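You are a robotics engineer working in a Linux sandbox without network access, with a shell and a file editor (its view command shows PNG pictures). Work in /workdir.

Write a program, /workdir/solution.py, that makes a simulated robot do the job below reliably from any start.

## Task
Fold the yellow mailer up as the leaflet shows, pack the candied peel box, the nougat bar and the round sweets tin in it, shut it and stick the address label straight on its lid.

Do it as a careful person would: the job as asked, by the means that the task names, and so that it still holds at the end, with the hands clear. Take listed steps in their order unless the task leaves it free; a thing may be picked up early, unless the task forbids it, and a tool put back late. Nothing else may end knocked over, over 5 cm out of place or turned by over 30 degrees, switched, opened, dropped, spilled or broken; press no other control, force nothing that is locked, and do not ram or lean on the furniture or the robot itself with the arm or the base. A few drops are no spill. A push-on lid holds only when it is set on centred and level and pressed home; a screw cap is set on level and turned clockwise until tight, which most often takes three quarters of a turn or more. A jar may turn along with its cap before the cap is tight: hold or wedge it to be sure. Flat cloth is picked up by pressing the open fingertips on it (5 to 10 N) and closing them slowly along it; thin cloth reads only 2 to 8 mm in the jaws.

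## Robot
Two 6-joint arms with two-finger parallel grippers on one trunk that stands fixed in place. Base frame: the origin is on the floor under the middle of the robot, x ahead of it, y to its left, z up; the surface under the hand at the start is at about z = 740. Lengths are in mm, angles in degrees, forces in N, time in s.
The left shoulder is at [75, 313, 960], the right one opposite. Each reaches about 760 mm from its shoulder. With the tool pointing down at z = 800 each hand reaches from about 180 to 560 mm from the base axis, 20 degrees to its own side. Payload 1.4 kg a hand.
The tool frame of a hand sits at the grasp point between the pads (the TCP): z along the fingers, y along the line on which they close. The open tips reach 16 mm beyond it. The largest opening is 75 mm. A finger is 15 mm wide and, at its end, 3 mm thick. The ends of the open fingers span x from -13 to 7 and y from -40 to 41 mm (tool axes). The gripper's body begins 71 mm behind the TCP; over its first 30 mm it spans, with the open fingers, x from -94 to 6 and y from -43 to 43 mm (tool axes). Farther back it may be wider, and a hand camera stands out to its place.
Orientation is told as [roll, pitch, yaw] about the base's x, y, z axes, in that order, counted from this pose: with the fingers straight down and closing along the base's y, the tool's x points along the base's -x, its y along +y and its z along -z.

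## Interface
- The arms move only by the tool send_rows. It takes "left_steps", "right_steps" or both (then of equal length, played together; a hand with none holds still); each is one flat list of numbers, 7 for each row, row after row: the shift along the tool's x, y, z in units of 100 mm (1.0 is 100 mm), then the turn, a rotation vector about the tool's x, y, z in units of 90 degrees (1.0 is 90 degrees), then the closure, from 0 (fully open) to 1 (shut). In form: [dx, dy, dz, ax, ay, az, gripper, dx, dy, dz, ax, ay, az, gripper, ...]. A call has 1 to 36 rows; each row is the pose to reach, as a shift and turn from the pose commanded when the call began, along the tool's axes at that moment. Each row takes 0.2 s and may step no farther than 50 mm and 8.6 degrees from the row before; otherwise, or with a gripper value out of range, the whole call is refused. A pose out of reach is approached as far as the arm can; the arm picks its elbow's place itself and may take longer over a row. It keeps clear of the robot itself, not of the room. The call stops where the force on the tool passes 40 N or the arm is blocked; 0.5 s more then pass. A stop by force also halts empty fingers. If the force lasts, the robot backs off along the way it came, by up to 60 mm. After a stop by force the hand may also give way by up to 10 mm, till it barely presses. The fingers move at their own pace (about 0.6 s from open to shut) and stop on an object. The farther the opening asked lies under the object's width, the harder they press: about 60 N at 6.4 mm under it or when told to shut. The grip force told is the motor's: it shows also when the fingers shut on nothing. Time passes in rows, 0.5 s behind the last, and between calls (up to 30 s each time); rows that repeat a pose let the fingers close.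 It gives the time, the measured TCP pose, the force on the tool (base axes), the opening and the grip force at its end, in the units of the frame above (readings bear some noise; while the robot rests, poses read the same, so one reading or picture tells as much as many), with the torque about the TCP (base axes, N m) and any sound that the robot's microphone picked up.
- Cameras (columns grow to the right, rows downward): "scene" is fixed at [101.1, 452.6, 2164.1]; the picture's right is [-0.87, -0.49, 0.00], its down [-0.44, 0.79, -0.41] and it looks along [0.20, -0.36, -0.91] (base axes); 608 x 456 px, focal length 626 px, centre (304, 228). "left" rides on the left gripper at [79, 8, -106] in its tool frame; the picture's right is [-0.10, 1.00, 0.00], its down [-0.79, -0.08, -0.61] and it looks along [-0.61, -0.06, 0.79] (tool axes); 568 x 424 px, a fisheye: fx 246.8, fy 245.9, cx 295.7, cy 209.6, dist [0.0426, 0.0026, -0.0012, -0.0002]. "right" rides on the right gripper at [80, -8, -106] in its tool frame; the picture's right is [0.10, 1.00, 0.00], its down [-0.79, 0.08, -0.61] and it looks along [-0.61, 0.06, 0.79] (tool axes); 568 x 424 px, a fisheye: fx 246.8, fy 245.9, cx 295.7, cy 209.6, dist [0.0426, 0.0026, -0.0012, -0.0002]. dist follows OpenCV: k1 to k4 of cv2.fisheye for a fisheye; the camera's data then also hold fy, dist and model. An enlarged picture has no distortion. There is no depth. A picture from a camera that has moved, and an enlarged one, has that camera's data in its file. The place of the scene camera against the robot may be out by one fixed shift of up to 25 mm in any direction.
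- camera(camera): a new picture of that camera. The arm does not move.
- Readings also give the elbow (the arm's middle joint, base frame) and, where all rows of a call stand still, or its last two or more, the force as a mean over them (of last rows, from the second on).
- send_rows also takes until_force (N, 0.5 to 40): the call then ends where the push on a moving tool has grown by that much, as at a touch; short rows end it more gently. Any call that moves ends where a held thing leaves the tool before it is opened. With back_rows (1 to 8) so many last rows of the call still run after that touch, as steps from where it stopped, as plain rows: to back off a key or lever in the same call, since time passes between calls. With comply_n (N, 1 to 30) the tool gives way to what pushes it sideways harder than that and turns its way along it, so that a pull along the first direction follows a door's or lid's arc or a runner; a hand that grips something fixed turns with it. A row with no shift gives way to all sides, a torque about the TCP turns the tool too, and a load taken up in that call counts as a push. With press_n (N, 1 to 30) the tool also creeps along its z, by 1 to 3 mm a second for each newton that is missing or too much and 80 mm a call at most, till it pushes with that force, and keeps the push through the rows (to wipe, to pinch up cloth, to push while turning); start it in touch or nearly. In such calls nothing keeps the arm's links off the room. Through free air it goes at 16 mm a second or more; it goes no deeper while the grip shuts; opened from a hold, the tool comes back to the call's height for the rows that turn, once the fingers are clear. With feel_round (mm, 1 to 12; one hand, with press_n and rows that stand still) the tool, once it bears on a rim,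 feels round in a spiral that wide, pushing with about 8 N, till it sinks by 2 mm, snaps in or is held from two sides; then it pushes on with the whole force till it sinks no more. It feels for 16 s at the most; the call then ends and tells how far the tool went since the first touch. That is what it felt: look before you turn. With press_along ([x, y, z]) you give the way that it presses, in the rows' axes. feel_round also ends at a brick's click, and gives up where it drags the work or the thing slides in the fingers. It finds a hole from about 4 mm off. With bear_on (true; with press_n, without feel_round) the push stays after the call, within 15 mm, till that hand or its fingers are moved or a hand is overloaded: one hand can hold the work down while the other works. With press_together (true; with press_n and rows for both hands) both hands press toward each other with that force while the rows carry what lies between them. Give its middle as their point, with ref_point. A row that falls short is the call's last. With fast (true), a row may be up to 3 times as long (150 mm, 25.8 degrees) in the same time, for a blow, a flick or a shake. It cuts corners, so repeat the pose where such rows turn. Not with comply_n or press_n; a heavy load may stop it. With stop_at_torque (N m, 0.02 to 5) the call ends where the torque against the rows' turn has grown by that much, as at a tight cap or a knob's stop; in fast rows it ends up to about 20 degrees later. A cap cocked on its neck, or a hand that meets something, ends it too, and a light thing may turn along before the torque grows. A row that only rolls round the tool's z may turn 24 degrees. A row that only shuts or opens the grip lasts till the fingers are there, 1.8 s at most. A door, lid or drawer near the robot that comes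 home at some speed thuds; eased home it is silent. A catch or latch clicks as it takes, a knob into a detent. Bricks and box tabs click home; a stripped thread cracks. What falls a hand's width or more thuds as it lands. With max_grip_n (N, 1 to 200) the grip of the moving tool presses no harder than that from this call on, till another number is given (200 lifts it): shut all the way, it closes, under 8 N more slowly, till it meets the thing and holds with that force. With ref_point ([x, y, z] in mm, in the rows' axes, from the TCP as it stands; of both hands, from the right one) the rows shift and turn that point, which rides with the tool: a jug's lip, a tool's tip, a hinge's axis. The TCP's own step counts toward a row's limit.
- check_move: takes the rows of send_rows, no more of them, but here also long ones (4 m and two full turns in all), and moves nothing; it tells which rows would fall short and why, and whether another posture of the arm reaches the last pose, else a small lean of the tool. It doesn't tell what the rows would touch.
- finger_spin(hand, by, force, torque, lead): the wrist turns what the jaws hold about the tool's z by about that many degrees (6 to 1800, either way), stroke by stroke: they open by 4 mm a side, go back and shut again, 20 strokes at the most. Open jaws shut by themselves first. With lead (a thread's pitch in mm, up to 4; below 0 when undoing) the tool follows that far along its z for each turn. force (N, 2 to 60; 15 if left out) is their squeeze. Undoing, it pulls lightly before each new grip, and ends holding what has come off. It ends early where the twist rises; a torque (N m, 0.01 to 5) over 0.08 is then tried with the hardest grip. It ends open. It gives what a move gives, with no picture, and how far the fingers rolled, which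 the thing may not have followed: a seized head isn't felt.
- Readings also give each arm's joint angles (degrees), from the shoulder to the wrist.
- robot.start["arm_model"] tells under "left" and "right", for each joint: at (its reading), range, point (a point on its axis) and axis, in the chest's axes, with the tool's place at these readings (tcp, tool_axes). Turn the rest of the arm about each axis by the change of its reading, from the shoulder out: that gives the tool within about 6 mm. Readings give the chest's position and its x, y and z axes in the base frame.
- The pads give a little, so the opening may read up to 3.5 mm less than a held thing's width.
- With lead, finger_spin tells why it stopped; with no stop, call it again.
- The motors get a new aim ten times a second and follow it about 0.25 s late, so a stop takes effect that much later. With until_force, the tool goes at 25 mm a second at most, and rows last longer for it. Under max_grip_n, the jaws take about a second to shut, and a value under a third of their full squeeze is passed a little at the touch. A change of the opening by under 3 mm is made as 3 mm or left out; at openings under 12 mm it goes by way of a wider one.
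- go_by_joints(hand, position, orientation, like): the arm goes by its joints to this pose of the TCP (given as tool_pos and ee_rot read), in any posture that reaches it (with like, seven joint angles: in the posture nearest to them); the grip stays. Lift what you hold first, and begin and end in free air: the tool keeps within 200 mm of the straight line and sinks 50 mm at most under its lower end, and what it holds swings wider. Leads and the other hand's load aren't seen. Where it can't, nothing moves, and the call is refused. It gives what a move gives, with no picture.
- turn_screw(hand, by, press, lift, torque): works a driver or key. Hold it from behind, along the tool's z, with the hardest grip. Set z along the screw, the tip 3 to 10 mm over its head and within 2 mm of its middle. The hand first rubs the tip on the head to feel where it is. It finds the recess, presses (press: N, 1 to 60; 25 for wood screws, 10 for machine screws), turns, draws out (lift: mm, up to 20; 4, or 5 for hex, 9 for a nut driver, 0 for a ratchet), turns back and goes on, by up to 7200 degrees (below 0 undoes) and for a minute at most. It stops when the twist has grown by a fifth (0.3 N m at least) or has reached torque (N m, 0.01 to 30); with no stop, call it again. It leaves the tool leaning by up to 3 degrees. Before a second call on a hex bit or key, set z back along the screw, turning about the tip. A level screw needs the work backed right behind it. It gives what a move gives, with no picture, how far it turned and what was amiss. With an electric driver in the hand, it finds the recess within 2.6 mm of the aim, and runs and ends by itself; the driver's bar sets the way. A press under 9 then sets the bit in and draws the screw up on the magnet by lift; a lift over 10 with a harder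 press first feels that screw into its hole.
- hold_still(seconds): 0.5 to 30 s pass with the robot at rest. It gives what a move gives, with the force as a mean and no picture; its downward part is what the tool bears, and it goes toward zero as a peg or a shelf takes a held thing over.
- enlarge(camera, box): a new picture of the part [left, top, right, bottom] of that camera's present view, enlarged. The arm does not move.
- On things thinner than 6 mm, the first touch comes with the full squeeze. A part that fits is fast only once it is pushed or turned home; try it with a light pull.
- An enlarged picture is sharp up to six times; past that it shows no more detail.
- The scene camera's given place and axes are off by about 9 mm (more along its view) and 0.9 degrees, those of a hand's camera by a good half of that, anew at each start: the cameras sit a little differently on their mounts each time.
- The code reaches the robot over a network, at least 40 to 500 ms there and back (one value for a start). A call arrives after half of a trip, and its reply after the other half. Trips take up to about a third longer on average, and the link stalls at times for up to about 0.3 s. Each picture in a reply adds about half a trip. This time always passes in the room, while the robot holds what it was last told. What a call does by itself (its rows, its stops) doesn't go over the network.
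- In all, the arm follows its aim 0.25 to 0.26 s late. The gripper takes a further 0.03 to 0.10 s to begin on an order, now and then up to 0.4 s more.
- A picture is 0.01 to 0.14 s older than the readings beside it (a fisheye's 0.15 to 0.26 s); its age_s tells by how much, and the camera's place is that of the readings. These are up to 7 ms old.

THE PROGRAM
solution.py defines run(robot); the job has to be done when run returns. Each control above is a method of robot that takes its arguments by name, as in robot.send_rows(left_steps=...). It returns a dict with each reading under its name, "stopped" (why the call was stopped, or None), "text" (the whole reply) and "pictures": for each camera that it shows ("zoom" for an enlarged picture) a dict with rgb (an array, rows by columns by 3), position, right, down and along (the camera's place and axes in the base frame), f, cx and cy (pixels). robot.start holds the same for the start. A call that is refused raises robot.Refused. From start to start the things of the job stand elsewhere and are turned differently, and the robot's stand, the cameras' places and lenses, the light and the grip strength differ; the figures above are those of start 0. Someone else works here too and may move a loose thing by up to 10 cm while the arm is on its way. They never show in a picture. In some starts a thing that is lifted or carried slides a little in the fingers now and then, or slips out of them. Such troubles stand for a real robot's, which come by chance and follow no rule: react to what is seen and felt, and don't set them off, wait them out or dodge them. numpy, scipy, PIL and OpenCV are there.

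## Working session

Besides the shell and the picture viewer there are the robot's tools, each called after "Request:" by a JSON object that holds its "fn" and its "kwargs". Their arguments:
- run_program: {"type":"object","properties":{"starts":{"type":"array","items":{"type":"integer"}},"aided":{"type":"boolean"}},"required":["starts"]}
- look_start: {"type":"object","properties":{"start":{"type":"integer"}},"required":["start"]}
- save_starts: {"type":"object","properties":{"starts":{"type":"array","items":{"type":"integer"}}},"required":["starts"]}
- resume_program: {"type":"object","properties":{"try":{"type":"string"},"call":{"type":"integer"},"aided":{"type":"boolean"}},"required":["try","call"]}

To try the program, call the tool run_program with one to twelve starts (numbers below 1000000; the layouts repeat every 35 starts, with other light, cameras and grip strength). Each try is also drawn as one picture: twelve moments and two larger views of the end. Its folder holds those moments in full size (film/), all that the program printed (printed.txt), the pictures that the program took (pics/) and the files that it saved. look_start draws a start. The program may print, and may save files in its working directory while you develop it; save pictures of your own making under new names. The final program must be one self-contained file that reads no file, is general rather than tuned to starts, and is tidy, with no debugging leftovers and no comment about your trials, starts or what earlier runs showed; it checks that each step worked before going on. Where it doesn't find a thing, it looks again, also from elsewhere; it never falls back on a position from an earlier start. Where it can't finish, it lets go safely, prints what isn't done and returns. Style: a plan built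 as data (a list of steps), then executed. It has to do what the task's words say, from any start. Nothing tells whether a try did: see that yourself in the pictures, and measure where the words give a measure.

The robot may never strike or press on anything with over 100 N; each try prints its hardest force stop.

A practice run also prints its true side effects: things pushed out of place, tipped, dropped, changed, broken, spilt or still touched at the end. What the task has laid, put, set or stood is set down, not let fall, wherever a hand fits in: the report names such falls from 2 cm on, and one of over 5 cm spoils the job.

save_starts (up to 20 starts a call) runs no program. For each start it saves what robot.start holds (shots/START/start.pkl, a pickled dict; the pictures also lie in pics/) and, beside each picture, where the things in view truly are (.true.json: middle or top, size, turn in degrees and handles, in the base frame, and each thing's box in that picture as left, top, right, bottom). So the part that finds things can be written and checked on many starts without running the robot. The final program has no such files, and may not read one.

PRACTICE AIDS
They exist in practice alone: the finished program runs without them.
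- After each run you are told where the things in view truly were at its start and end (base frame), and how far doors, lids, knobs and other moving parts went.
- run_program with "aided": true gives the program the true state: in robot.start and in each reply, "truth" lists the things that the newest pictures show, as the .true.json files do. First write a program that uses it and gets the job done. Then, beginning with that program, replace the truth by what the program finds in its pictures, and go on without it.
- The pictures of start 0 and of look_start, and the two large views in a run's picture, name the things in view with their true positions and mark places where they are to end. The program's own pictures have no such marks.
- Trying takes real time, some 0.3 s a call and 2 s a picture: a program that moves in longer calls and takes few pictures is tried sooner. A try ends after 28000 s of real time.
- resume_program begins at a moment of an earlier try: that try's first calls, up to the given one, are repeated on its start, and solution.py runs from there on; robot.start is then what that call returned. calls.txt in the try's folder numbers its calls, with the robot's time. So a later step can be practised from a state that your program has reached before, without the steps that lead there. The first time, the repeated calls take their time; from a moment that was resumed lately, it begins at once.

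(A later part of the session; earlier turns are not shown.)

```bash
cd /workdir; cat dev/fold.py dev/lid.py
```

```text
from mailer import *
from harness import note, log, snap, seen, save

HAND = {1: 'right', -1: 'left'}
UP = np.array([0, 0, 1.])


def placed(rig, ways):
    """Waypoints given in the mailer's frame, in the base frame."""
    ways = [w if isinstance(w, Way) else Way(w) for w in ways]
    return [w._replace(pose=rig.box @ w.pose, force=rig.box[:3, :3] @ np.array(w.force, float)) for w in ways]


def go(rig, side, ways, speed=70, settle=0, **options):
    rig.move(speed, settle, options, **{HAND[side]: placed(rig, ways)})


def raised(T, height):
    return rigid(p=[0, 0, height]) @ T


def moved(T, u=0., v=0., z=0.):
    return rigid(p=[u, v, z]) @ T


def fly(rig, side, pose, gap, height=60, within=1.5, out=0, via=()):
    """Go through free air to a pose in the mailer's frame, coming in from `height` above it and `out` to the side."""
    hand = HAND[side]
    poses = [rig.box @ T for T in (*via, moved(pose, side * out, 0, height))]
    rig.move(220, **{hand: [Way(P, gap=gap) for P in rig.route(hand, *poses)]})
    rig.reach(110, within, **{hand: rig.box @ pose})


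def leave(rig, side, height=70, out=30):
    arm = rig.arm[HAND[side]]
    rig.move(120, **{arm.hand: [arm.goal, rigid(p=rig.box[:3, 0] * side * out + UP * height) @ arm.goal]})


def park(rig, *sides):
    rig.move(250, **{HAND[side]: rig.route(HAND[side], park_pose(HAND[side])) for side in sides})


def room(rig, side, poses):
    return min(rig.arm[HAND[side]].margin(rig.box @ T) for T in poses)


def hold_base(rig, side, force=22):
    """Press the base on the table with both fingertips."""
    arm = rig.arm[HAND[side]]
    arm.point = np.array([6, 0, 16.])
    at = lambda z: hand_pose([side * 50, 4, z], [side, 0, 0], side * 35, -7, arm.point)
    fly(rig, side, at(22), 30, 70, 2.5, 0, [moved(at(22), side * 130, -15, 90)])
    go(rig, side, [at(1), Way(at(1), -force * UP)], 30)


def let_go_base(rig, side):
    T = inv(rig.box) @ rig.arm[HAND[side]].goal
    go(rig, side, [T, moved(T, 0, 0, 15), moved(T, side * 40, -5, 90), moved(T, side * 170, -15, 110)], 120)


def hold_flap(rig, side, v=0, force=24):
    """Press the flat side wall on the table, clear of all that the front and back walls sweep."""
    rig.arm[HAND[side]].point = TIP
    at = lambda z: aim([side * 155, v, z], side, 28)
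    fly(rig, side, at(28), 0, within=2.5)
    go(rig, side, [at(3), Way(at(3), -force * UP)], 30)


def shift(rig, x, y, yaw, ends, span=143.5, squeeze=3.):
    """Slide the blank to this pose between the fingertips of both hands, each at the front (-1) or back (1) edge of a side wall."""
    target = flat_pose(x, y, yaw)
    at = lambda side, off, z: hand_pose([side * (span + off), ends[side] * (57.5 + off), z], [side, 0, 0])
    push = lambda side: np.array([-side * squeeze, -ends[side] * 1.5, -4])
    for hand in HANDS:
        rig.arm[hand].point = TIP
    rig.move(220, **{hand: [Way(P, gap=0) for P in rig.route(hand, rig.box @ at(side, 7, 90))] for side, hand in HAND.items()})
    rig.reach(110, 2.5, **{hand: rig.box @ at(side, 7, 18) for side, hand in HAND.items()})
    rig.move(28, 1, **{hand: placed(rig, [at(side, 7, 0), Way(at(side, 7, 0), -4 * UP), Way(at(side, 0, 0), push(side))]) for side, hand in HAND.items()})
    note(rig, 'pressed')
    paths = {hand: [] for hand in HANDS}
    for t in (0.05, 0.25, 0.5, 0.75, 1):
        T = between(rig.box, target, t)
        for side, hand in HAND.items():
            way = apply(target, at(side, 0, 0)[:3, 3]) - apply(rig.box, at(side, 0, 0)[:3, 3])
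            paths[hand].append(Way(T @ at(side, 0, 0), T[:3, :3] @ push(side) + 1.3 * way / max(np.linalg.norm(way), 8)))
    rig.move(45, 2, **paths)
    rig.mailer.state.update(x=x, y=y, yaw=yaw)
    rig.box = target
    note(rig, 'shifted')
    rig.move(90, **{hand: placed(rig, [at(side, 5, 1), at(side, 12, 40), raised(at(side, 12, 100), 0)]) for side, hand in HAND.items()})


def peel(rig, sides, pivot, out, straight, squeeze, weight, top=55):
    """Raise a flat flap: one fingertip holds the card at the crease, the other finger's pad takes the flap's edge along.
    The places are given for the right hand; of `sides`, the hand does it that can lean farthest."""
    def pose(side, lean, z=CARD):
        way, edge = np.array([side * out[0], out[1], 0.]), np.array([side * straight[0], straight[1], 0.])
        inner = np.array([0, -(OPEN / 2 + 1.2) * np.sign(np.cross(-UP, edge) @ way), 16])
        return hand_pose([side * pivot[0], pivot[1], z], edge, *(-lean * way[:2]), inner), inner, way
    top, _, side = max((lean, min(room(rig, s, [pose(s, -2)[0], pose(s, lean)[0]]), 99), s) for s in sides for lean in range(20, top + 1, 5)
                       if lean == 20 or room(rig, s, [pose(s, -2)[0], pose(s, lean)[0]]) > 7)
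    arm, at = rig.arm[HAND[side]], lambda lean, z=CARD: pose(side, lean, z)[0]
    _, inner, way = pose(side, 0)
    push = -weight * UP - 2 * way
    arm.point = inner * [1, 0.4, 1]
    fly(rig, side, at(-2, 22), OPEN, within=1.)
    go(rig, side, [Way(at(-2), -2 * UP), Way(at(-2), -0.7 * weight * UP)], 30, 1)
    note(rig, 'down', [arm.hand])
    go(rig, side, [Way(at(-2), push, 0)], 30, 4, max_grip_n=squeeze)
    arm.point = inner
    note(rig, 'shut', [arm.hand])
    if arm.width > 58:
        go(rig, side, [Way(at(lean), push) for lean in np.linspace(0, top, 6)], 45, 2)
    held = arm.width > 58
    note(rig, f'top {top}', [arm.hand])
    rig.move(40, 1, {'max_grip_n': 200}, **{arm.hand: Way(arm.goal, arm.force, OPEN)})
    leave(rig, side, 60, 0)
    park(rig, side)
    return held


def polar(angle, r):
    return r * np.cos(np.radians(angle)), r * np.sin(np.radians(angle))


def back_wall_pose(side, angle):
    """The shut fingers behind the lid: at first under its far corner, and once it is upright with their tips on its face."""
    along = np.interp(angle, [15, 50, 90, 130, 145], [178, 164, 146, 118, 102])
    behind = np.interp(angle, [15, 50, 90, 130], [40, 31, 7, 6])
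    (a, b), (c, d) = polar(angle, along), polar(angle - 90, behind)
    return aim([side * np.interp(angle, [15, 35], [50, 38]), 54 + a + c + np.interp(angle, [15, 75], [17, 0]), b + d + 1.4], side,
               np.interp(angle, [15, 35, 100, 160], [42, 50, 50, 35]), np.interp(angle, [30, 75], [-30, 0]), np.interp(angle, [110, 160], [0, 50]))


def dwell(rig, seconds):
    for _ in range(int(np.ceil(seconds / 30))):
        rig.wait(seconds / np.ceil(seconds / 30))


def fold_back_wall(rig, side, top=147, seconds=50):
    arm = rig.arm[HAND[side]]
    arm.point = TIP
    at = lambda u, z: aim([side * u, 251, z], side, 40, -30)
    way = lambda a: Way(back_wall_pose(side, a), (0, *polar(a + 90, 1.5)))
    fly(rig, side, at(86, 9), 0, 110, 2.5)
    go(rig, side, [at(60, 8)], 50); note(rig, 'under', [arm.hand])
    go(rig, side, [way(a) for a in (20, 28, 35, 50, 60, 70, 80, 90, 100, 110, 120, 130, 138, top)], 80, 2); note(rig, 'top')
    dwell(rig, seconds); note(rig, 'dwelt')
    back = [back_wall_pose(side, a) for a in (138, 125, 110, 95)]
    go(rig, side, back + [aim([side * 60, 85, 150], side, 50), aim([side * 175, 100, 170], side, 50)], 110); note(rig, 'off')


def front_wall_way(side, angle):
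    """The outer finger's pad on the front wall's edge, and from upright on its tip on the wall's face."""
    v, z = np.array([np.interp(angle, [8, 20, 40, 60, 90, 120, 150, 170], row) for row in
                     ([-126, -122, -110, -90, -57, -27, -5, 2], [2.5, 13, 35, 51, 56, 52, 32, 12])])
    gap = np.interp(angle, [110, 150], [36, 14])
    return Way(hand_pose([-side * 35, v, z], [side, 0, 0], side * 28, np.interp(angle, [0, 90], [-18, -12]), [6, side * gap / 2, 16]), gap=gap)


def fold_front_wall(rig, side, top, start):
    arm = rig.arm[HAND[side]]
    arm.point = np.array([6, side * 18, 16.])
    first = front_wall_way(side, start)
    fly(rig, side, rigid(p=[0, -14, 0]) @ raised(first.pose, max(6 - apply(first.pose, arm.point)[2], 0)), first.gap, 70, 2)
    note(rig, 'beside', [arm.hand])
    go(rig, side, [front_wall_way(side, a)._replace(force=(0, *polar(90 - a, 2.5)) if a > 45 else (0, 2, 1.5)) for a in (start, 40, 60, 90, 120, top)], 50, 2); note(rig, 'top')
    dwell(rig, 40); note(rig, 'dwelt')
    go(rig, side, [front_wall_way(side, a) for a in (120, 90)] + [rigid(p=[0, -25, 30]) @ front_wall_way(side, 90).pose], 90); note(rig, 'off')
    leave(rig, side, 50, 60)


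def push_away(rig, x):
    """Push the blank away from the robot by the raised ends of its side walls."""
    at = lambda side, v, z: hand_pose([side * 224, v, z], [side, 0, 0])
    far = x - rig.box[0, 3]
    for hand in HANDS:
        rig.arm[hand].point = TIP
    rig.move(220, **{hand: [Way(P, gap=0) for P in rig.route(hand, rig.box @ at(side, -64, 90))] for side, hand in HAND.items()})
    rig.reach(110, 1.5, **{hand: rig.box @ at(side, -64, 7) for side, hand in HAND.items()})
    rig.move(50, 2, **{hand: placed(rig, [at(side, far - 53, 7)]) for side, hand in HAND.items()})
    rig.move(120, **{hand: placed(rig, [at(side, far - 62, 12), at(side, far - 66, 110)]) for side, hand in HAND.items()})
    rig.mailer.state['x'] = x
    rig.box = rig.mailer.pose


def ear_pose(side, end, wall, angle, off=0.):
    """The shut fingertips on the outer face of an ear that stands at this angle to its wall."""
    (c, s), (a, b) = polar(wall, 1), polar(angle, 1)
    up, inward, out = np.array([0, end * c, s]), np.array([0, -end * s, c]), np.array([side, 0, 0])
    height, radius = np.interp(angle, [100, 150], [26, 18]), np.interp(angle, [0, 50, 110, 150], [36, 31, 31, 35])
    tip = [side * 84.9, end * 54, 1.4] + height * up + radius * (a * out + b * inward) + (6.5 + off) * (b * out - a * inward)
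    turn = np.interp(angle, [0, 30, 60, 90, 120, 150], [0, 0, -12, -25, -35, -42] if end > 0 else [-5, -9, -14, -18, -18, -18])
    return aim(tip, side, 50, turn)


def fold_ear(rig, side, end, top=158):
    """Sweep an ear round with the shut fingers, far enough for it to stay square to its wall."""
    arm = rig.arm[HAND[side]]
    arm.point = TIP
    wall = rig.mailer.state['B' if end > 0 else 'F']
    at = lambda angle, off=0.: ear_pose(side, end, wall + np.interp(angle, [0, 60, 130], [3, 3, -7]), angle, off)
    push = lambda angle: 1.5 * np.array([-side * np.sin(np.radians(angle)), -end * np.cos(np.radians(angle)), 0])
    fly(rig, side, rigid(p=[side * 35, 0, 22]) @ at(0, 14), 0, 60, 4)
    rig.reach(90, 2.5, **{arm.hand: rig.box @ at(0, 14)})
    for angles in ((0, 20, 40), (60, 80), (100, 120), (140, top)):
        go(rig, side, [Way(at(a), push(a)) for a in angles], 70, 1); note(rig, f'ear {angles[-1]}', [arm.hand])
    rig.wait(2); note(rig, 'ear top', [arm.hand])
    go(rig, side, [at(a) for a in (140, 120, 100, 80)] + [aim([side * 125, end * 5, 50], side, 50, -15), aim([side * 175, 0, 85], side, 50, -5)], 110); note(rig, 'ear off', [arm.hand])


def set_upright(rig, side):
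    """Push the back and front walls upright again, after their ears have drawn them outward."""
    arm, state = rig.arm[HAND[side]], rig.mailer.state
    arm.point = TIP
    back = lambda u, v: aim([side * u, v, 100], side, 50, np.interp(v, [62, 130], [4, -16]))
    front = lambda v: hand_pose([side * 55, v, 55], [side, 0, 0], side * 28, -14)
    far = 86 + 100 / np.tan(np.radians(state['B']))
    go(rig, side, [back(205, 40), back(190, far), back(160, far)], 140)
    go(rig, side, [back(66, far), Way(back(66, far - 20), (0, -1, 0)), Way(back(66, 57), (0, -1, 0))], 70, 3); note(rig, 'B upright', [arm.hand])
    go(rig, side, [back(66, 95), back(175, 100), back(205, 90), back(205, -20)], 120); note(rig, 'off', [arm.hand])
    far = -80 - 55 / np.tan(np.radians(state['F']))
    fly(rig, side, front(far), 0, 45, 6, 90)
    go(rig, side, [Way(front(far + 15), (0, 1, 0)), Way(front(-56), (0, 1, 0))], 70, 3); note(rig, 'F upright', [arm.hand])
    go(rig, side, [front(-85), moved(front(-90), side * 60, 0, 45), moved(front(-60), side * 160, 0, 45)], 120); note(rig, 'off', [arm.hand])


ROLL_PATH = [(247, 7, 20, 0), (235, 7, 20, 0), (225, 24, 28, 0), (201, 53, 40, 0), (169, 91, 45, 20), (122, 113, 48, 60), (85, 113, 48, 75), (62, 107, 48, 75),
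             (46, 96, 42, 74), (39, 75, 30, 67), (44, 52, 15, 55), (56, 36, 5, 39), (70, 29, 0, 23)]


def roll_way(side, u, z, lean, gap):
    return Way(hand_pose([side * u, -4, z], [0, -1, 0], side * lean, np.interp(u, [120, 220], [-30, -20]), [0, side * gap / 2, 16]), gap=gap)


def roll_side(rig, side):
    """Raise a side wall, roll its inner wall over the ears and pinch the tabs into their slots."""
    arm = rig.arm[HAND[side]]
    arm.point = TIP
    ways = [roll_way(side, *p) for p in ROLL_PATH]
    fly(rig, side, ways[0].pose, 0, 70, 1.5)
    steps = np.diff(np.array(ROLL_PATH)[:, :2], axis=0)
    ways = [way._replace(force=1.2 * np.array([side * d[0], 0, d[1]]) / np.linalg.norm(d)) for way, d in zip(ways[1:], steps)]
    for part in (ways[:5], ways[5:7], ways[7:9], ways[9:11], ways[11:]):
        go(rig, side, part, 60, 1); note(rig, 'roll', [arm.hand])




PALM = np.array([6, 0, -60.])


def wall_pose(side, z):
    """The jaws astride a side wall, with the edge of the palm at this height."""
    return hand_pose([side * 84.5, -41, z], [0, -1, 0], 0, -27, PALM)


def lock_side(rig, side):
    """Pinch the rolled wall lightly, so that its tabs stand over their slots, and press its top with the palm till both have clicked."""
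    arm, before = rig.arm[HAND[side]], rig.clicks
    press = lambda force, gap=None: Way(wall_pose(side, 77), -force * UP, gap)
    arm.point = PALM
    go(rig, side, [Way(wall_pose(side, 88), gap=15), press(3)], 30)
    for squeeze, force in ((8, 28), (14, 32), (5, 32)):
        go(rig, side, [press(3, 0)], 30, 5, max_grip_n=squeeze); note(rig, 'pinch', [arm.hand])
        go(rig, side, [press(force)], 30, 3); note(rig, f'press {force}', [arm.hand])
        for _ in range(4):
            locked = rig.clicks >= before + 2
            rig.wait(4); note(rig, f'press {force}', [arm.hand])
            if locked:
                go(rig, side, [press(32, 13)], 30, 12); note(rig, 'home', [arm.hand])
                return go(rig, side, [press(3)], 30)
        go(rig, side, [press(3), press(3, 16)], 30, 2)
    raise Trouble('the tabs of a side wall did not click into the base')


def grip_wall(rig, side, force=14):
    """From astride a locked side wall: grip it and hold the box down."""
    go(rig, side, [Way(wall_pose(side, 76), -3 * UP, 0)], 30, 5, max_grip_n=20)
    go(rig, side, [Way(wall_pose(side, 76), -force * UP)], 30)


def drag(rig, side, x, y, yaw=-90):
    """Slide the box to this pose by the side wall that the hand grips."""
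    go(rig, side, [wall_pose(side, 76)], 30)
    rig.mailer.state.update(x=x, y=y, yaw=yaw)
    rig.box = rig.mailer.pose
    rig.reach(60, 3, **{HAND[side]: rig.box @ wall_pose(side, 76)})
    go(rig, side, [Way(wall_pose(side, 76), -14 * UP)], 30, 1)


def let_go_wall(rig, side):
    go(rig, side, [wall_pose(side, 77)], 30)
    go(rig, side, [Way(wall_pose(side, 78), gap=34)], 30, 2, max_grip_n=200)
    go(rig, side, [wall_pose(side, 110), moved(wall_pose(side, 165), 0, -15)], 110)
from fold import *

LID_HINGE = np.array([54, 74.35])      # v and z of the lid's crease
LID = 102.6                            # from there to the tuck's crease


def radial(angle, along, off=0.):
    """A step in v and z: along a panel that leans by this angle toward the robot, and off its outer face."""
    c, s = polar(angle, 1)
    return np.array([off * c - along * s, along * c + off * s])


def lid_grip_pose(side, back=0.):
    """The jaws on the upright lid, reaching in over a flat wing."""
    return hand_pose([side * 60, 54, 140], [0, 0, 1], side * 66) @ rigid(p=[0, 0, -back])


def hold_lid(rig, side):
    rig.arm[HAND[side]].point = TIP
    fly(rig, side, lid_grip_pose(side, 85), 50, 40, 3)
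    rig.reach(80, 2, **{HAND[side]: rig.box @ lid_grip_pose(side)})
    go(rig, side, [Way(lid_grip_pose(side), gap=0)], 30, 5, max_grip_n=35)


def let_go_lid(rig, side):
    go(rig, side, [Way(lid_grip_pose(side), gap=30)], 30, 2, max_grip_n=200)
    go(rig, side, [lid_grip_pose(side, 100)], 100)


def wing_pose(side, angle, off=0.):
    """The shut fingertips on the outer face of a wing that stands at this angle to the upright lid."""
    u, v = np.array(polar(-angle, 47)) + polar(90 - angle, 6.5 + off)
    return aim([side * (76.6 + u), 54 + v, 122], side, 70, np.interp(angle, [0, 30, 60, 90, 120, 150], [5, 0, -12, -25, -35, -42]))


def fold_wing(rig, side, top=160):
    arm = rig.arm[HAND[side]]
    arm.point = TIP
    at = lambda angle, off=0.: wing_pose(side, angle, off)
    push = lambda angle: (*(np.array(polar(-90 - angle, 1.5)) * [side, 1]), 0)
    fly(rig, side, moved(at(0, 16), side * 45), 0, 30, 4)
    rig.reach(90, 2.5, **{arm.hand: rig.box @ at(0, 16)})
    for angles in ((0, 20, 40), (60, 80), (100, 120), (140, top)):
        go(rig, side, [Way(at(a), push(a)) for a in angles], 70, 1); note(rig, f'wing {angles[-1]}', [arm.hand])
    rig.wait(8); note(rig, 'wing top', [arm.hand])
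    go(rig, side, [at(a) for a in (140, 120, 100, 80)] + [moved(at(80), side * 25, -25), moved(at(60), side * 70, -35)], 110); note(rig, 'wing off', [arm.hand])
    rig.mailer.state['rW' if side > 0 else 'lW'] = 82


def tuck_pose(side, angle, off=0.):
    """The shut fingertips on the outer face of the tuck, which stands at this angle to the upright lid."""
    v, z = LID_HINGE + [0, LID] + radial(angle, 47, 3.5 + off)
    return hand_pose([side * 15, v, z], [side, 0, 0], side * 45, np.interp(angle, [0, 60, 140], [28, 5, -15]))


def fold_tuck(rig, side, top=150):
    arm = rig.arm[HAND[side]]
    arm.point = TIP
    at = lambda angle, off=0.: tuck_pose(side, angle, off)
    fly(rig, side, at(0, 16), 0, 50, 2.5, 90)
    for angles in ((0, 20, 40), (60, 80), (100, 120), (135, top)):
        go(rig, side, [Way(at(a), (0, *radial(a, 0, -2))) for a in angles], 70, 1); note(rig, f'tuck {angles[-1]}')
    rig.wait(8); note(rig, 'tuck top')
    go(rig, side, [at(a) for a in (130, 110, 90, 70)] + [moved(at(70), side * 20, 0, 30), moved(at(70), side * 120, 0, 40)], 110); note(rig, 'tuck off')
    rig.mailer.state['tuck'] = 80


def front_grip_pose(side, back=0.):
    return hand_pose([side * 42, -54, 30], [side, 0, 0], side * 25) @ rigid(p=[0, 0, -back])


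def hold_front(rig, side):
    """Grip the front wall and hold the box down by it."""
    rig.arm[HAND[side]].point = TIP
    fly(rig, side, front_grip_pose(side, 62), 18, 10, 1.5, 110, [moved(front_grip_pose(side, 62), side * 130, -25, 30)])
    go(rig, side, [front_grip_pose(side)], 70, 1)
    go(rig, side, [Way(front_grip_pose(side), gap=0)], 30, 5, max_grip_n=30)
    go(rig, side, [Way(front_grip_pose(side), -8 * UP)], 30)


def let_go_front(rig, side):
    go(rig, side, [front_grip_pose(side)], 30)
    go(rig, side, [Way(front_grip_pose(side), gap=18)], 30, 2, max_grip_n=200)
    go(rig, side, [front_grip_pose(side, 65), moved(front_grip_pose(side, 70), side * 110, -15, 10)], 100)


def wall_top_pose(side, z):
    return aim([side * 85, -25, z], side, 38)


def hold_wall_top(rig, side):
    """Hold the box down with the shut fingertips on a side wall, outside of all that the lid sweeps."""
    rig.arm[HAND[side]].point = TIP
    fly(rig, side, wall_top_pose(side, 90), 0, 15, 1, 50)
    go(rig, side, [wall_top_pose(side, 77), Way(wall_top_pose(side, 77), -12 * UP)], 30)


def lid_way(side, lid, tuck=None, along=70, off=0.):
    """One fingertip on the lid at this angle; the other, if an angle is given for the tuck, holds the tuck in."""
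    rear, gap, lean = LID_HINGE + radial(lid, along, 1.35 + off), OPEN, 0.
    if tuck:
        span = rear - (LID_HINGE + radial(lid, LID) + radial(lid + tuck, 36, 1.35))
        gap, lean = np.linalg.norm(span), -np.degrees(np.arctan2(span[1], span[0]))
    return Way(hand_pose([0, *rear], [side, 0, 0], side * 28, lean, [6, side * gap / 2, 16]), (0, *radial(lid, 0, -1.5)), gap)


def shut_lid(rig, side):
    arm = rig.arm[HAND[side]]
    arm.point = np.array([6, 0, 16.])
    way = lambda *a, **k: lid_way(side, *a, **k)
    fly(rig, side, way(0, along=135, off=9).pose, OPEN, 20, 2, 60)
    go(rig, side, [way(0, along=72, off=9).pose], 70, 1); note(rig, 'astride')
    for part in ([way(0), way(10), way(20)], [way(30), way(40)], [way(41, 121)], [way(51, 121)], [way(62, 119)]):
        go(rig, side, part, 50, 1); note(rig, 'lid')
    T = way(62, 119)
    go(rig, side, [Way(hand_pose([0, *(LID_HINGE + radial(62, 70, 1.35))], [side, 0, 0], side * 28, -8, [6, side * 34, 16]), T.force, 68)], 50, 1); note(rig, 'lid')
    for part in ([way(70), way(80)], [way(90)]):
        go(rig, side, part, 50, 1); note(rig, 'lid')
```

```bash
cd /workdir; cat dev/mailer.py dev/vis.py dev/kin.py
```

```text
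from ctl import *


def rectangle(u0, u1, v0, v1):
    return np.array([(u0, v0), (u1, v0), (u1, v1), (u0, v1)], float)


def panel_table():
    """Each panel's parent, a point on its crease, the crease's axis and its outline, all as the blank lies flat."""
    ear = np.array([(84.9, 56.5), (130.5, 56.5), (134.4, 60.5), (134.4, 108.5), (109.5, 122.8), (84.9, 124.5)])
    wing = np.array([(76.6, 129), (88, 130.5), (99, 135), (110, 142), (125, 156), (140, 173), (140, 201.5), (76.6, 223.5)])
    tuck = np.array([(-71.8, 229.6), (71.8, 229.6), (71.8, 274), (69, 286), (61, 293.5), (49, 296), (-49, 296), (-61, 293.5), (-69, 286), (-71.8, 274)])
    table = {'base': (None, (0, 54), (-1, 0, 0), rectangle(-88.3, 88.3, -54, 54)),
             'F': ('base', (0, -54), (-1, 0, 0), np.array([(-84.9, -126.3), (-11, -126.3), (0, -115.5), (11, -126.3), (84.9, -126.3), (84.9, -54), (-84.9, -54)])),
             'B': ('base', (0, 54), (1, 0, 0), rectangle(-84.9, 84.9, 54, 127)),
             'lid': ('B', (0, 127), (1, 0, 0), rectangle(-76.6, 76.6, 127, 229.6)),
             'tuck': ('lid', (0, 229.6), (1, 0, 0), tuck)}
    for s, n in ((1, 'r'), (-1, 'l')):
        for name, parent, u, outline in [('fe', 'F', 84.9, ear * [1, -1]), ('be', 'B', 84.9, ear), ('W', 'lid', 76.6, wing),
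                                         ('O', 'base', 88.3, rectangle(88.3, 161.3, -54.8, 54.8)),
                                         ('T', n + 'O', 161.3, rectangle(161.3, 168.2, -51, 51)),
                                         ('I', n + 'T', 168.2, np.array([(168.2, -51), (238, -48), (238, 48), (168.2, 51)]))]:
            table[n + name] = (parent, (s * u, 0), (0, -s, 0), outline * [s, 1])
    return table


PANELS = panel_table()


def panel_frames(angles):
    """For each panel, the motion that takes it from the flat blank to its folded place."""
    frames = {None: np.eye(4)}
    for name, (parent, point, axis, _) in PANELS.items():
        R = cv2.Rodrigues(np.radians(angles.get(name, 0.)) * np.array(axis, float))[0]
        point = np.array([*point, CARD / 2])
        frames[name] = frames[parent] @ rigid(R, point - R @ point)
    return frames


def rim_samples():
    out = {}
    for name, (_, _, _, outline) in PANELS.items():
        if cv2.contourArea(outline.astype(np.float32), True) < 0:
            outline = outline[::-1]
        p, n, _ = edge_samples(outline, 5., 6.5) if name[1:] != 'T' else (np.zeros((0, 2)),) * 3
        keep = ~((np.abs(p[:, 0]) > 237) & (np.abs(np.abs(p[:, 1]) - 28) < 13))
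        out[name] = np.c_[p, np.zeros(len(p))][keep], np.c_[-n[:, 1], n[:, 0], np.zeros(len(p))][keep]
    return out


RIMS = rim_samples()


class Mailer:
    """Where the mailer stands and how far each crease is folded: x, y, yaw and an angle for each panel."""

    def __init__(self, pose):
        self.state = {'x': pose[0, 3], 'y': pose[1, 3], 'yaw': np.degrees(np.arctan2(pose[1, 0], pose[0, 0]))}

    @property
    def pose(self):
        return flat_pose(self.state['x'], self.state['y'], self.state['yaw'])

    @staticmethod
    def frames(state):
        pose = flat_pose(state['x'], state['y'], state['yaw'])
        return {name: pose @ T for name, T in panel_frames(state).items() if name}

    def faces(self, state, eye):
        """Each panel's frame, on that face of the card which is turned toward the eye."""
        return {name: T @ rigid(p=[0, 0, 0.3 + (CARD - 0.6) * (T[:3, 2] @ (eye - T[:3, 3]) > 0)]) for name, T in self.frames(state).items()}

    def corners(self, state, eye=(0, 0, 2000)):
        return [apply(T, np.c_[PANELS[name][3], np.zeros(len(PANELS[name][3]))]) for name, T in self.faces(state, eye).items()]

    def silhouette(self, view, state, scale=1.):
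        corners = self.corners(state, view.pose[:3, 3])
        px = np.round(((view.project(np.vstack(corners)) + 0.5) * scale - 0.5) * 16).astype(np.int32)
        mask = np.zeros((np.array(view.bright.shape) * scale).astype(int), np.uint8)
        for outline in np.split(px, np.cumsum([len(c) for c in corners])[:-1]):
            cv2.fillPoly(mask, [outline], 1, shift=4)
        return mask

    def rim(self, state, eye):
        frames = self.faces(state, eye)
        return (np.vstack([apply(frames[name], p) for name, (p, _) in RIMS.items()]),
                np.vstack([d @ frames[name][:3, :3].T for name, (_, d) in RIMS.items()]))

    def search(self, view, votes, spans, rounds=2):
        """Try each free value in turn over its span, for the silhouette that covers the yellow best."""
        small = cv2.resize(votes, None, fx=0.5, fy=0.5, interpolation=cv2.INTER_AREA)
        start = dict(self.state)
        for k in range(rounds):
            for name, span in spans.items():
                values = self.state.get(name, 0.) + np.linspace(-span, span, 13) / (1 + 2 * k)
                scores = [np.sum(small[:m.shape[0], :m.shape[1]] * m) - 6 * ((x - start.get(name, 0.)) / span) ** 2 for x in values
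                          for m in [self.silhouette(view, {**self.state, name: x}, 0.5)]]
                self.state[name] = values[np.argmax(scores)]

    def refine(self, view, votes, spans, reaches=(8, 4, 2)):
        """Lay the silhouette's rim on the yellow's edges; tells how many of its points in sight were met, and of how many."""
        names, start, eye = list(spans), dict(self.state), view.pose[:3, 3]
        usual, spread = np.array([start.get(n, 0.) for n in names]), np.array([spans[n] for n in names], float)
        for reach in reaches:
            X, D = self.rim(self.state, eye)
            px = view.project(X)
            along = view.project(X + D) - px
            n = np.c_[along[:, 1], -along[:, 0]] / (np.linalg.norm(along, axis=1, keepdims=True) + 1e-9)
            mask = self.silhouette(view, self.state).astype(np.float32)
            cover = view.sample(mask, px[:, None] + np.array([-7, -3, 3, 7])[None, :, None] * n[:, None])
            side = cover[:, :2].mean(1) - cover[:, 2:].mean(1)
            n *= np.sign(side)[:, None]
            ts = np.arange(-reach - 3, reach + 3.01, 0.5)
            line = px[:, None] + ts[None, :, None] * n[:, None]
            y, known = view.sample(view.yellow, line), view.sample(votes, line) != 0
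            drop = y[:, 4:-8] - y[:, 8:-4]
            k = np.argmax(drop, 1).clip(1, drop.shape[1] - 2)
            a, b, c = (drop[np.arange(len(k)), k + i] for i in (-1, 0, 1))
            edge = px + (ts[k + 6] + 0.5 * np.clip((a - c) / (2 * np.minimum(a - 2 * b + c, -1e-6)), -1, 1))[:, None] * n
            sight = (np.abs(side) > 0.9) & known[:, 0] & known[:, -1]
            ok = sight & (b > 0.12) & (b >= np.maximum(a, c))

            def errors(x):
                at = view.project(self.rim({**start, **dict(zip(names, usual + spread * x))}, eye)[0][ok])
                return np.r_[np.sum((at - edge[ok]) * n[ok], 1), x * 0.7]
            now = (np.array([self.state.get(n, 0.) for n in names]) - usual) / spread
            fit = least_squares(errors, now, loss='cauchy', f_scale=reach / 3, max_nfev=5, diff_step=None)
            self.state.update(zip(names, usual + spread * fit.x))
        return int(np.sum(np.abs(fit.fun[:ok.sum()]) < 1.2)), int(sight.sum())


def bridge_flutes(view, near):
    """Paint over the card's cut edges where there is card on both sides of them."""
    size = int(2.6 * view.f[0] / np.linalg.norm(near - view.pose[:3, 3])) * 2 + 3
    view.yellow = cv2.morphologyEx(cv2.GaussianBlur(view.yellow, (0, 0), 0.6), cv2.MORPH_CLOSE, cv2.getStructuringElement(cv2.MORPH_ELLIPSE, (size, size)))


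def yellow_votes(view, split):
    """For each pixel: 1 where the card is, -1 where the table is, 0 for what may hide the card (dark, white or grey)."""
    smooth = cv2.GaussianBlur(view.rgb.astype(np.float32), (0, 0), 1.2)
    total = smooth.sum(2) + 30
    warm = (smooth[..., 0] - smooth[..., 2]) / total
    return np.where(view.yellow > split[0], 1, np.where((warm > split[1]) & (view.bright > split[2]), -1, 0)).astype(np.float32)


def colour_split(view, mailer):
    """Limits between the card, the table and the robot, from a picture in which the mailer's place is known."""
    mask = mailer.silhouette(view, mailer.state)
    inside = cv2.erode(mask, np.ones((7, 7))) > 0
    around = (cv2.dilate(mask, np.ones((31, 31))) > 0) & (cv2.dilate(mask, np.ones((9, 9))) == 0)
    r, g, b = np.median(view.rgb[around].astype(float), 0)
    return (np.median(view.yellow[inside]) + np.median(view.yellow[around])) / 2, 0.62 * (r - b) / (r + g + b + 30), 0.35 * r


def locate(rig, **spans):
    """Look where the mailer is now; `spans` tells which creases may have moved, and how far."""
    box = rig.mailer
    view = rig.zoom(np.vstack(box.corners(box.state)), 14)
    bridge_flutes(view, rig.box[:3, 3])
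    votes = yellow_votes(view, rig.split)
    spans = {'x': 18, 'y': 18, 'yaw': 9, **spans}
    box.search(view, votes, spans)
    met, seen = box.refine(view, votes, spans)
    rig.box, rig.view, rig.votes = box.pose, view, votes
    return met, seen
from kin import *

CARD = 2.7          # thickness of the card


class View:
    """A picture with its camera; `pose` takes camera axes (right, down, along) to the base frame."""

    def __init__(self, picture):
        self.rgb = picture['rgb']
        R = Rot.from_matrix(np.array([picture['right'], picture['down'], picture['along']]).T).as_matrix()
        self.told = rigid(R, picture['position'])
        self.pose = self.told.copy()
        self.f = np.array([picture['f'], picture.get('fy', picture['f'])])
        self.centre = np.array([picture['cx'], picture['cy']]) - 0.5
        self.dist = picture.get('dist')
        smooth = cv2.GaussianBlur(self.rgb.astype(np.float32), (0, 0), 0.7)
        r, g, b = smooth[..., 0], smooth[..., 1], smooth[..., 2]
        self.bright = np.maximum(r, g)
        self.yellow = (g - b) / (r + g + b + 30) * 3

    def project(self, X, pose=None):
        pose = self.pose if pose is None else pose
        c = (np.asarray(X, float) - pose[:3, 3]) @ pose[:3, :3]
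        if self.dist is None:
            return c[..., :2] / c[..., 2:] * self.f + self.centre
        r = np.hypot(c[..., 0], c[..., 1]) + 1e-9
        t = np.minimum(np.arctan2(r, c[..., 2]), 1.6)
        k = self.dist
        d = t * (1 + t ** 2 * (k[0] + t ** 2 * (k[1] + t ** 2 * (k[2] + t ** 2 * k[3]))))
        return c[..., :2] * (d / r)[..., None] * self.f + self.centre

    def sample(self, image, px, outside=0):
        px = np.asarray(px, np.float32)
        flat = px.reshape(px.shape[0], -1, 2)
        out = cv2.remap(image, flat[..., 0], flat[..., 1], cv2.INTER_LINEAR, borderValue=outside)
        return out.reshape(px.shape[:-1] + image.shape[2:])


HALF = [(0, -115.5), (7.5, -118.5), (11, -126.3), (84.9, -126.3), (84.9, -124.5), (109.5, -122.5), (134.4, -108.5), (134.4, -60.5),
        (130.5, -56.5), (86, -56.5), (86, -54.5), (93, -54.8), (161.3, -54.8), (161.3, -51), (237.9, -48), (237.9, 48), (161.3, 51),
        (161.3, 54.8), (93, 54.8), (86, 54.5), (86, 56.5), (130.5, 56.5), (134.4, 60.5), (134.4, 108.5), (109.5, 122.8), (84.9, 124.5), (84.9, 126.8),
        (76.6, 126.8), (76.6, 129), (88, 130.5), (99, 135), (110, 142), (125, 156), (140, 173), (140, 201.5), (76.6, 223.5), (76.6, 229.6),
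        (71.8, 229.6), (71.8, 274), (70, 284), (65.5, 290.5), (58, 294.8), (49, 296), (0, 296)]
OUTLINE = np.array(HALF + [(-u, v) for u, v in HALF[-2:0:-1]])


def edge_samples(polygon, step=5., shortest=10.):
    """Points along a counter-clockwise polygon's longer sides, with their outward normals."""
    points, normals, ids = [], [], []
    for i, (a, b) in enumerate(zip(polygon, np.roll(polygon, -1, 0))):
        length = np.linalg.norm(b - a)
        if length >= shortest:
            d = (b - a) / length
            for t in np.linspace(3, length - 3, int(length / step)):
                points.append(a + t * d)
                normals.append([d[1], -d[0]])
                ids.append(i)
    return np.array(points), np.array(normals), np.array(ids)


def blank_samples():
    p, n, ids = edge_samples(OUTLINE)
    slit = (np.abs(np.abs(p[:, 1]) - 55.5) < 3) & (np.abs(p[:, 0]) < 138)
    tab = (np.abs(p[:, 0]) > 237) & (np.abs(np.abs(p[:, 1]) - 28) < 13)
    keep = ~slit & ~tab
    return np.c_[p[keep], np.full(keep.sum(), CARD)], np.c_[n[keep], np.zeros(keep.sum())], ids[keep]


def find_edges(view, pose, X, N, reach):
    """Where yellow ends near each model point: pixels, image normals and which were found."""
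    px = view.project(X, pose)
    along = view.project(X + np.cross([0, 0, 1.], N), pose) - px
    n = np.c_[along[:, 1], -along[:, 0]]
    n /= np.linalg.norm(n, axis=1, keepdims=True) + 1e-9
    n *= np.sign(np.sum(n * (view.project(X + N, pose) - px), 1, keepdims=True))
    ts = np.arange(-reach - 3, reach + 3.01, 0.5)
    line = px[:, None] + ts[None, :, None] * n[:, None]
    y, v = view.sample(view.yellow, line), view.sample(view.bright, line)
    drop = (y[:, 4:-8] - y[:, 8:-4]) * (np.minimum(v[:, :-12], v[:, 12:]) > 0.45 * v[:, :-12].clip(90))
    k = np.argmax(drop, 1).clip(1, drop.shape[1] - 2)
    i = np.arange(len(k))
    a, b, c = drop[i, k - 1], drop[i, k], drop[i, k + 1]
    t = ts[k + 6] + 0.5 * np.clip((a - c) / (2 * np.minimum(a - 2 * b + c, -1e-6)), -1, 1)
    return px + t[:, None] * n, n, (b > 0.1) & (b >= np.maximum(a, c))


def fit_camera(view, T, reaches=(20, 10, 5, 3, 2)):
    """Camera pose that lays the flat blank at T over its picture."""
    X, N, _ = blank_samples()
    X, N = apply(T, X), N @ T[:3, :3].T
    pose = view.pose
    for reach in reaches:
        px, n, ok = find_edges(view, pose, X, N, reach)
        def errors(x):
            return np.r_[np.sum((view.project(X[ok], pose @ twist(x)) - px[ok]) * n[ok], 1), x * 0.003]
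        fit = least_squares(errors, np.zeros(6), loss='cauchy', f_scale=reach / 5, x_scale=[1, 1, 1, .2, .2, .2])
        pose = pose @ twist(fit.x)
    return pose, fit.fun[:-6], ok


TABLE = 740.


def flat_pose(x, y, yaw, z=TABLE):
    return rigid(rot([0, 0, 1], yaw), [x, y, z])


def top_view(view, image, T, half, step):
    """The picture as seen from straight above on the plane z = 0 of T; rows run along v, columns along u."""
    uu, vv = np.meshgrid(np.arange(-half[0], half[0] + 1e-6, step), np.arange(-half[1], half[1] + 1e-6, step))
    return view.sample(image, view.project(apply(T, np.stack([uu, vv, 0 * uu], -1))))


def find_blank(view):
    """Pose of the flat blank by its outline, and how well it matches (0 to 1)."""
    step, half, size = 5., 650, 330
    field = top_view(view, view.yellow * (view.bright > 60), flat_pose(400, 0, 0, TABLE + CARD), (half, half), step)
    field = np.clip(field, np.percentile(field[field > 0], 60), None).astype(np.float32)
    best = (-1, None)
    for yaw in range(0, 360, 3):
        shape = np.zeros((int(2 * size / step) + 1,) * 2, np.float32)
        corners = (OUTLINE @ rot([0, 0, 1], yaw)[:2, :2].T + size) / step
        cv2.fillPoly(shape, [np.round(corners * 16).astype(np.int32)], 1, shift=4)
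        rim = cv2.dilate(shape, np.ones((11, 11))) - shape
        score = cv2.matchTemplate(field, shape / shape.sum() - rim / rim.sum(), cv2.TM_CCORR)
        _, top, _, (i, j) = cv2.minMaxLoc(score)
        if top > best[0]:
            best = (top, flat_pose(400 - half + size + i * step, -half + size + j * step, yaw))
    return best[1], best[0]


def fingertips(view, tool, width):
    """The two fingertips in a hand camera's picture: model points (tool axes) and their pixels."""
    tips = np.array([[6, s * (width / 2 + 1), 16] for s in (-1, 1)])
    guess = view.project(apply(tool, tips))
    up = np.array([guess[1, 1] - guess[0, 1], guess[0, 0] - guess[1, 0]])
    up /= np.linalg.norm(up)
    dark = (view.bright < 0.42 * np.percentile(view.bright, 75)).astype(np.uint8)
    core = cv2.morphologyEx(dark, cv2.MORPH_OPEN, np.ones((7, 7)))
    count, labels = cv2.connectedComponents(core)
    found = []
    for tip, px in zip(tips, guess):
        i, j = np.round(view.project(apply(tool, tip + [-8, 0, -22]))).astype(int)
        near = labels[max(j - 40, 0):j + 40, max(i - 60, 0):i + 60]
        if not near.any():
            return None
        finger = (labels == np.bincount(near[near > 0]).argmax()).astype(np.uint8)
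        pts = np.argwhere(cv2.dilate(finger, np.ones((5, 5))) & dark)[:, ::-1].astype(float)
        height = pts @ up
        end = pts[height > height.max() - 3].mean(0)
        found.append(end + up * (height.max() - end @ up))
    found = np.array(found)
    return (tips, found) if np.abs(found - guess).max() < 70 else None
import numpy as np, cv2
from scipy.spatial.transform import Rotation as Rot
from scipy.optimize import least_squares

DOWN = np.diag([-1., 1., -1.])
SIDE = {'left': -1, 'right': 1}
LIMITS = np.array([[-148, 173], [-88, 118], [2, 175], [-88, 88], [2, 178], [-118, 118]], float)


def rot(axis, degrees):
    axis = np.asarray(axis, float)
    return Rot.from_rotvec(axis / np.linalg.norm(axis) * degrees, degrees=True).as_matrix()


def rpy2R(rpy):
    return Rot.from_euler('xyz', rpy, degrees=True).as_matrix() @ DOWN


def R2rpy(R):
    return Rot.from_matrix(R @ DOWN).as_euler('xyz', degrees=True)


def rigid(R=np.eye(3), p=(0, 0, 0)):
    T = np.eye(4)
    T[:3, :3], T[:3, 3] = R, p
    return T


def twist(x):
    """Rigid motion from a shift (mm) and a rotation vector (degrees)."""
    return rigid(Rot.from_rotvec(np.radians(x[3:6])).as_matrix(), x[:3])


def untwist(T):
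    return np.r_[T[:3, 3], Rot.from_matrix(T[:3, :3]).as_rotvec(degrees=True)]


def apply(T, X):
    return np.asarray(X, float) @ T[:3, :3].T + T[:3, 3]


inv = np.linalg.inv


def arm_frames(hand, q):
    """Points and axes of the six joints, and the tool's pose, in the base frame."""
    s = SIDE[hand]
    points = np.array([[60, 0, 0], [80, 0, 0], [80, 0, 264], [20, 0, 509], [20, 0, 583], [20, 0, 583.]]) + [0, -300 * s, 960]
    axes = np.array([[0, 0, s], [0, 1, 0], [0, 1, 0], [0, 1, 0], [s, 0, 0], [0, 1, 0.]])
    T, P, A = np.eye(4), [], []
    for p, a, angle in zip(points, axes, np.radians(q)):
        P.append(apply(T, p))
        A.append(T[:3, :3] @ a)
        R = cv2.Rodrigues(a * angle)[0]
        T = T @ rigid(R, p - R @ p)
    tool = rigid(np.array([[1, 0, 0], [0, 0, s], [0, -s, 0.]]), [64, -133.7 * s, 1543])
    return np.array(P), np.array(A), T @ tool


def arm_joints(hand, T):
    """Joint angles of the elbow-up posture for a tool pose, or None where the arm is too short."""
    s = SIDE[hand]
    wrist = apply(T, [-44, 0, -166.3]) - [60, -300 * s, 960]
    heading = np.arctan2(wrist[1], wrist[0])
    out, across = np.array([np.cos(heading), np.sin(heading), 0]), np.array([-np.sin(heading), np.cos(heading), 0])
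    z = T[:3, 2]
    pitch = np.arctan2(z @ out, z[2])
    if pitch < -0.5:
        pitch += 2 * np.pi
    q5 = np.arccos(np.clip(s * (z @ across), -1, 1))
    r, h = wrist @ out - 20 - 74 * np.sin(pitch), wrist[2] - 74 * np.cos(pitch)
    upper, fore, crank = 264., np.hypot(245, 60), np.arctan2(60, 245)
    c = (r * r + h * h - upper ** 2 - fore ** 2) / (2 * upper * fore)
    if abs(c) > 1:
        return None
    bend = np.arccos(c)
    q2 = np.arctan2(r, h) - np.arctan2(fore * np.sin(bend), upper + fore * np.cos(bend))
    q3 = bend + crank
    q = np.degrees([s * heading, q2, q3, pitch - q2 - q3, q5, 0])
    R = arm_frames(hand, q)[2][:3, :3].T @ T[:3, :3]
    q[5] = s * np.degrees(np.arctan2(R[1, 0], R[0, 0]))
    return q


def joint_margin(hand, T):
    q = arm_joints(hand, T)
    return -99. if q is None else float(np.min(np.minimum(q - LIMITS[:, 0], LIMITS[:, 1] - q)))
```

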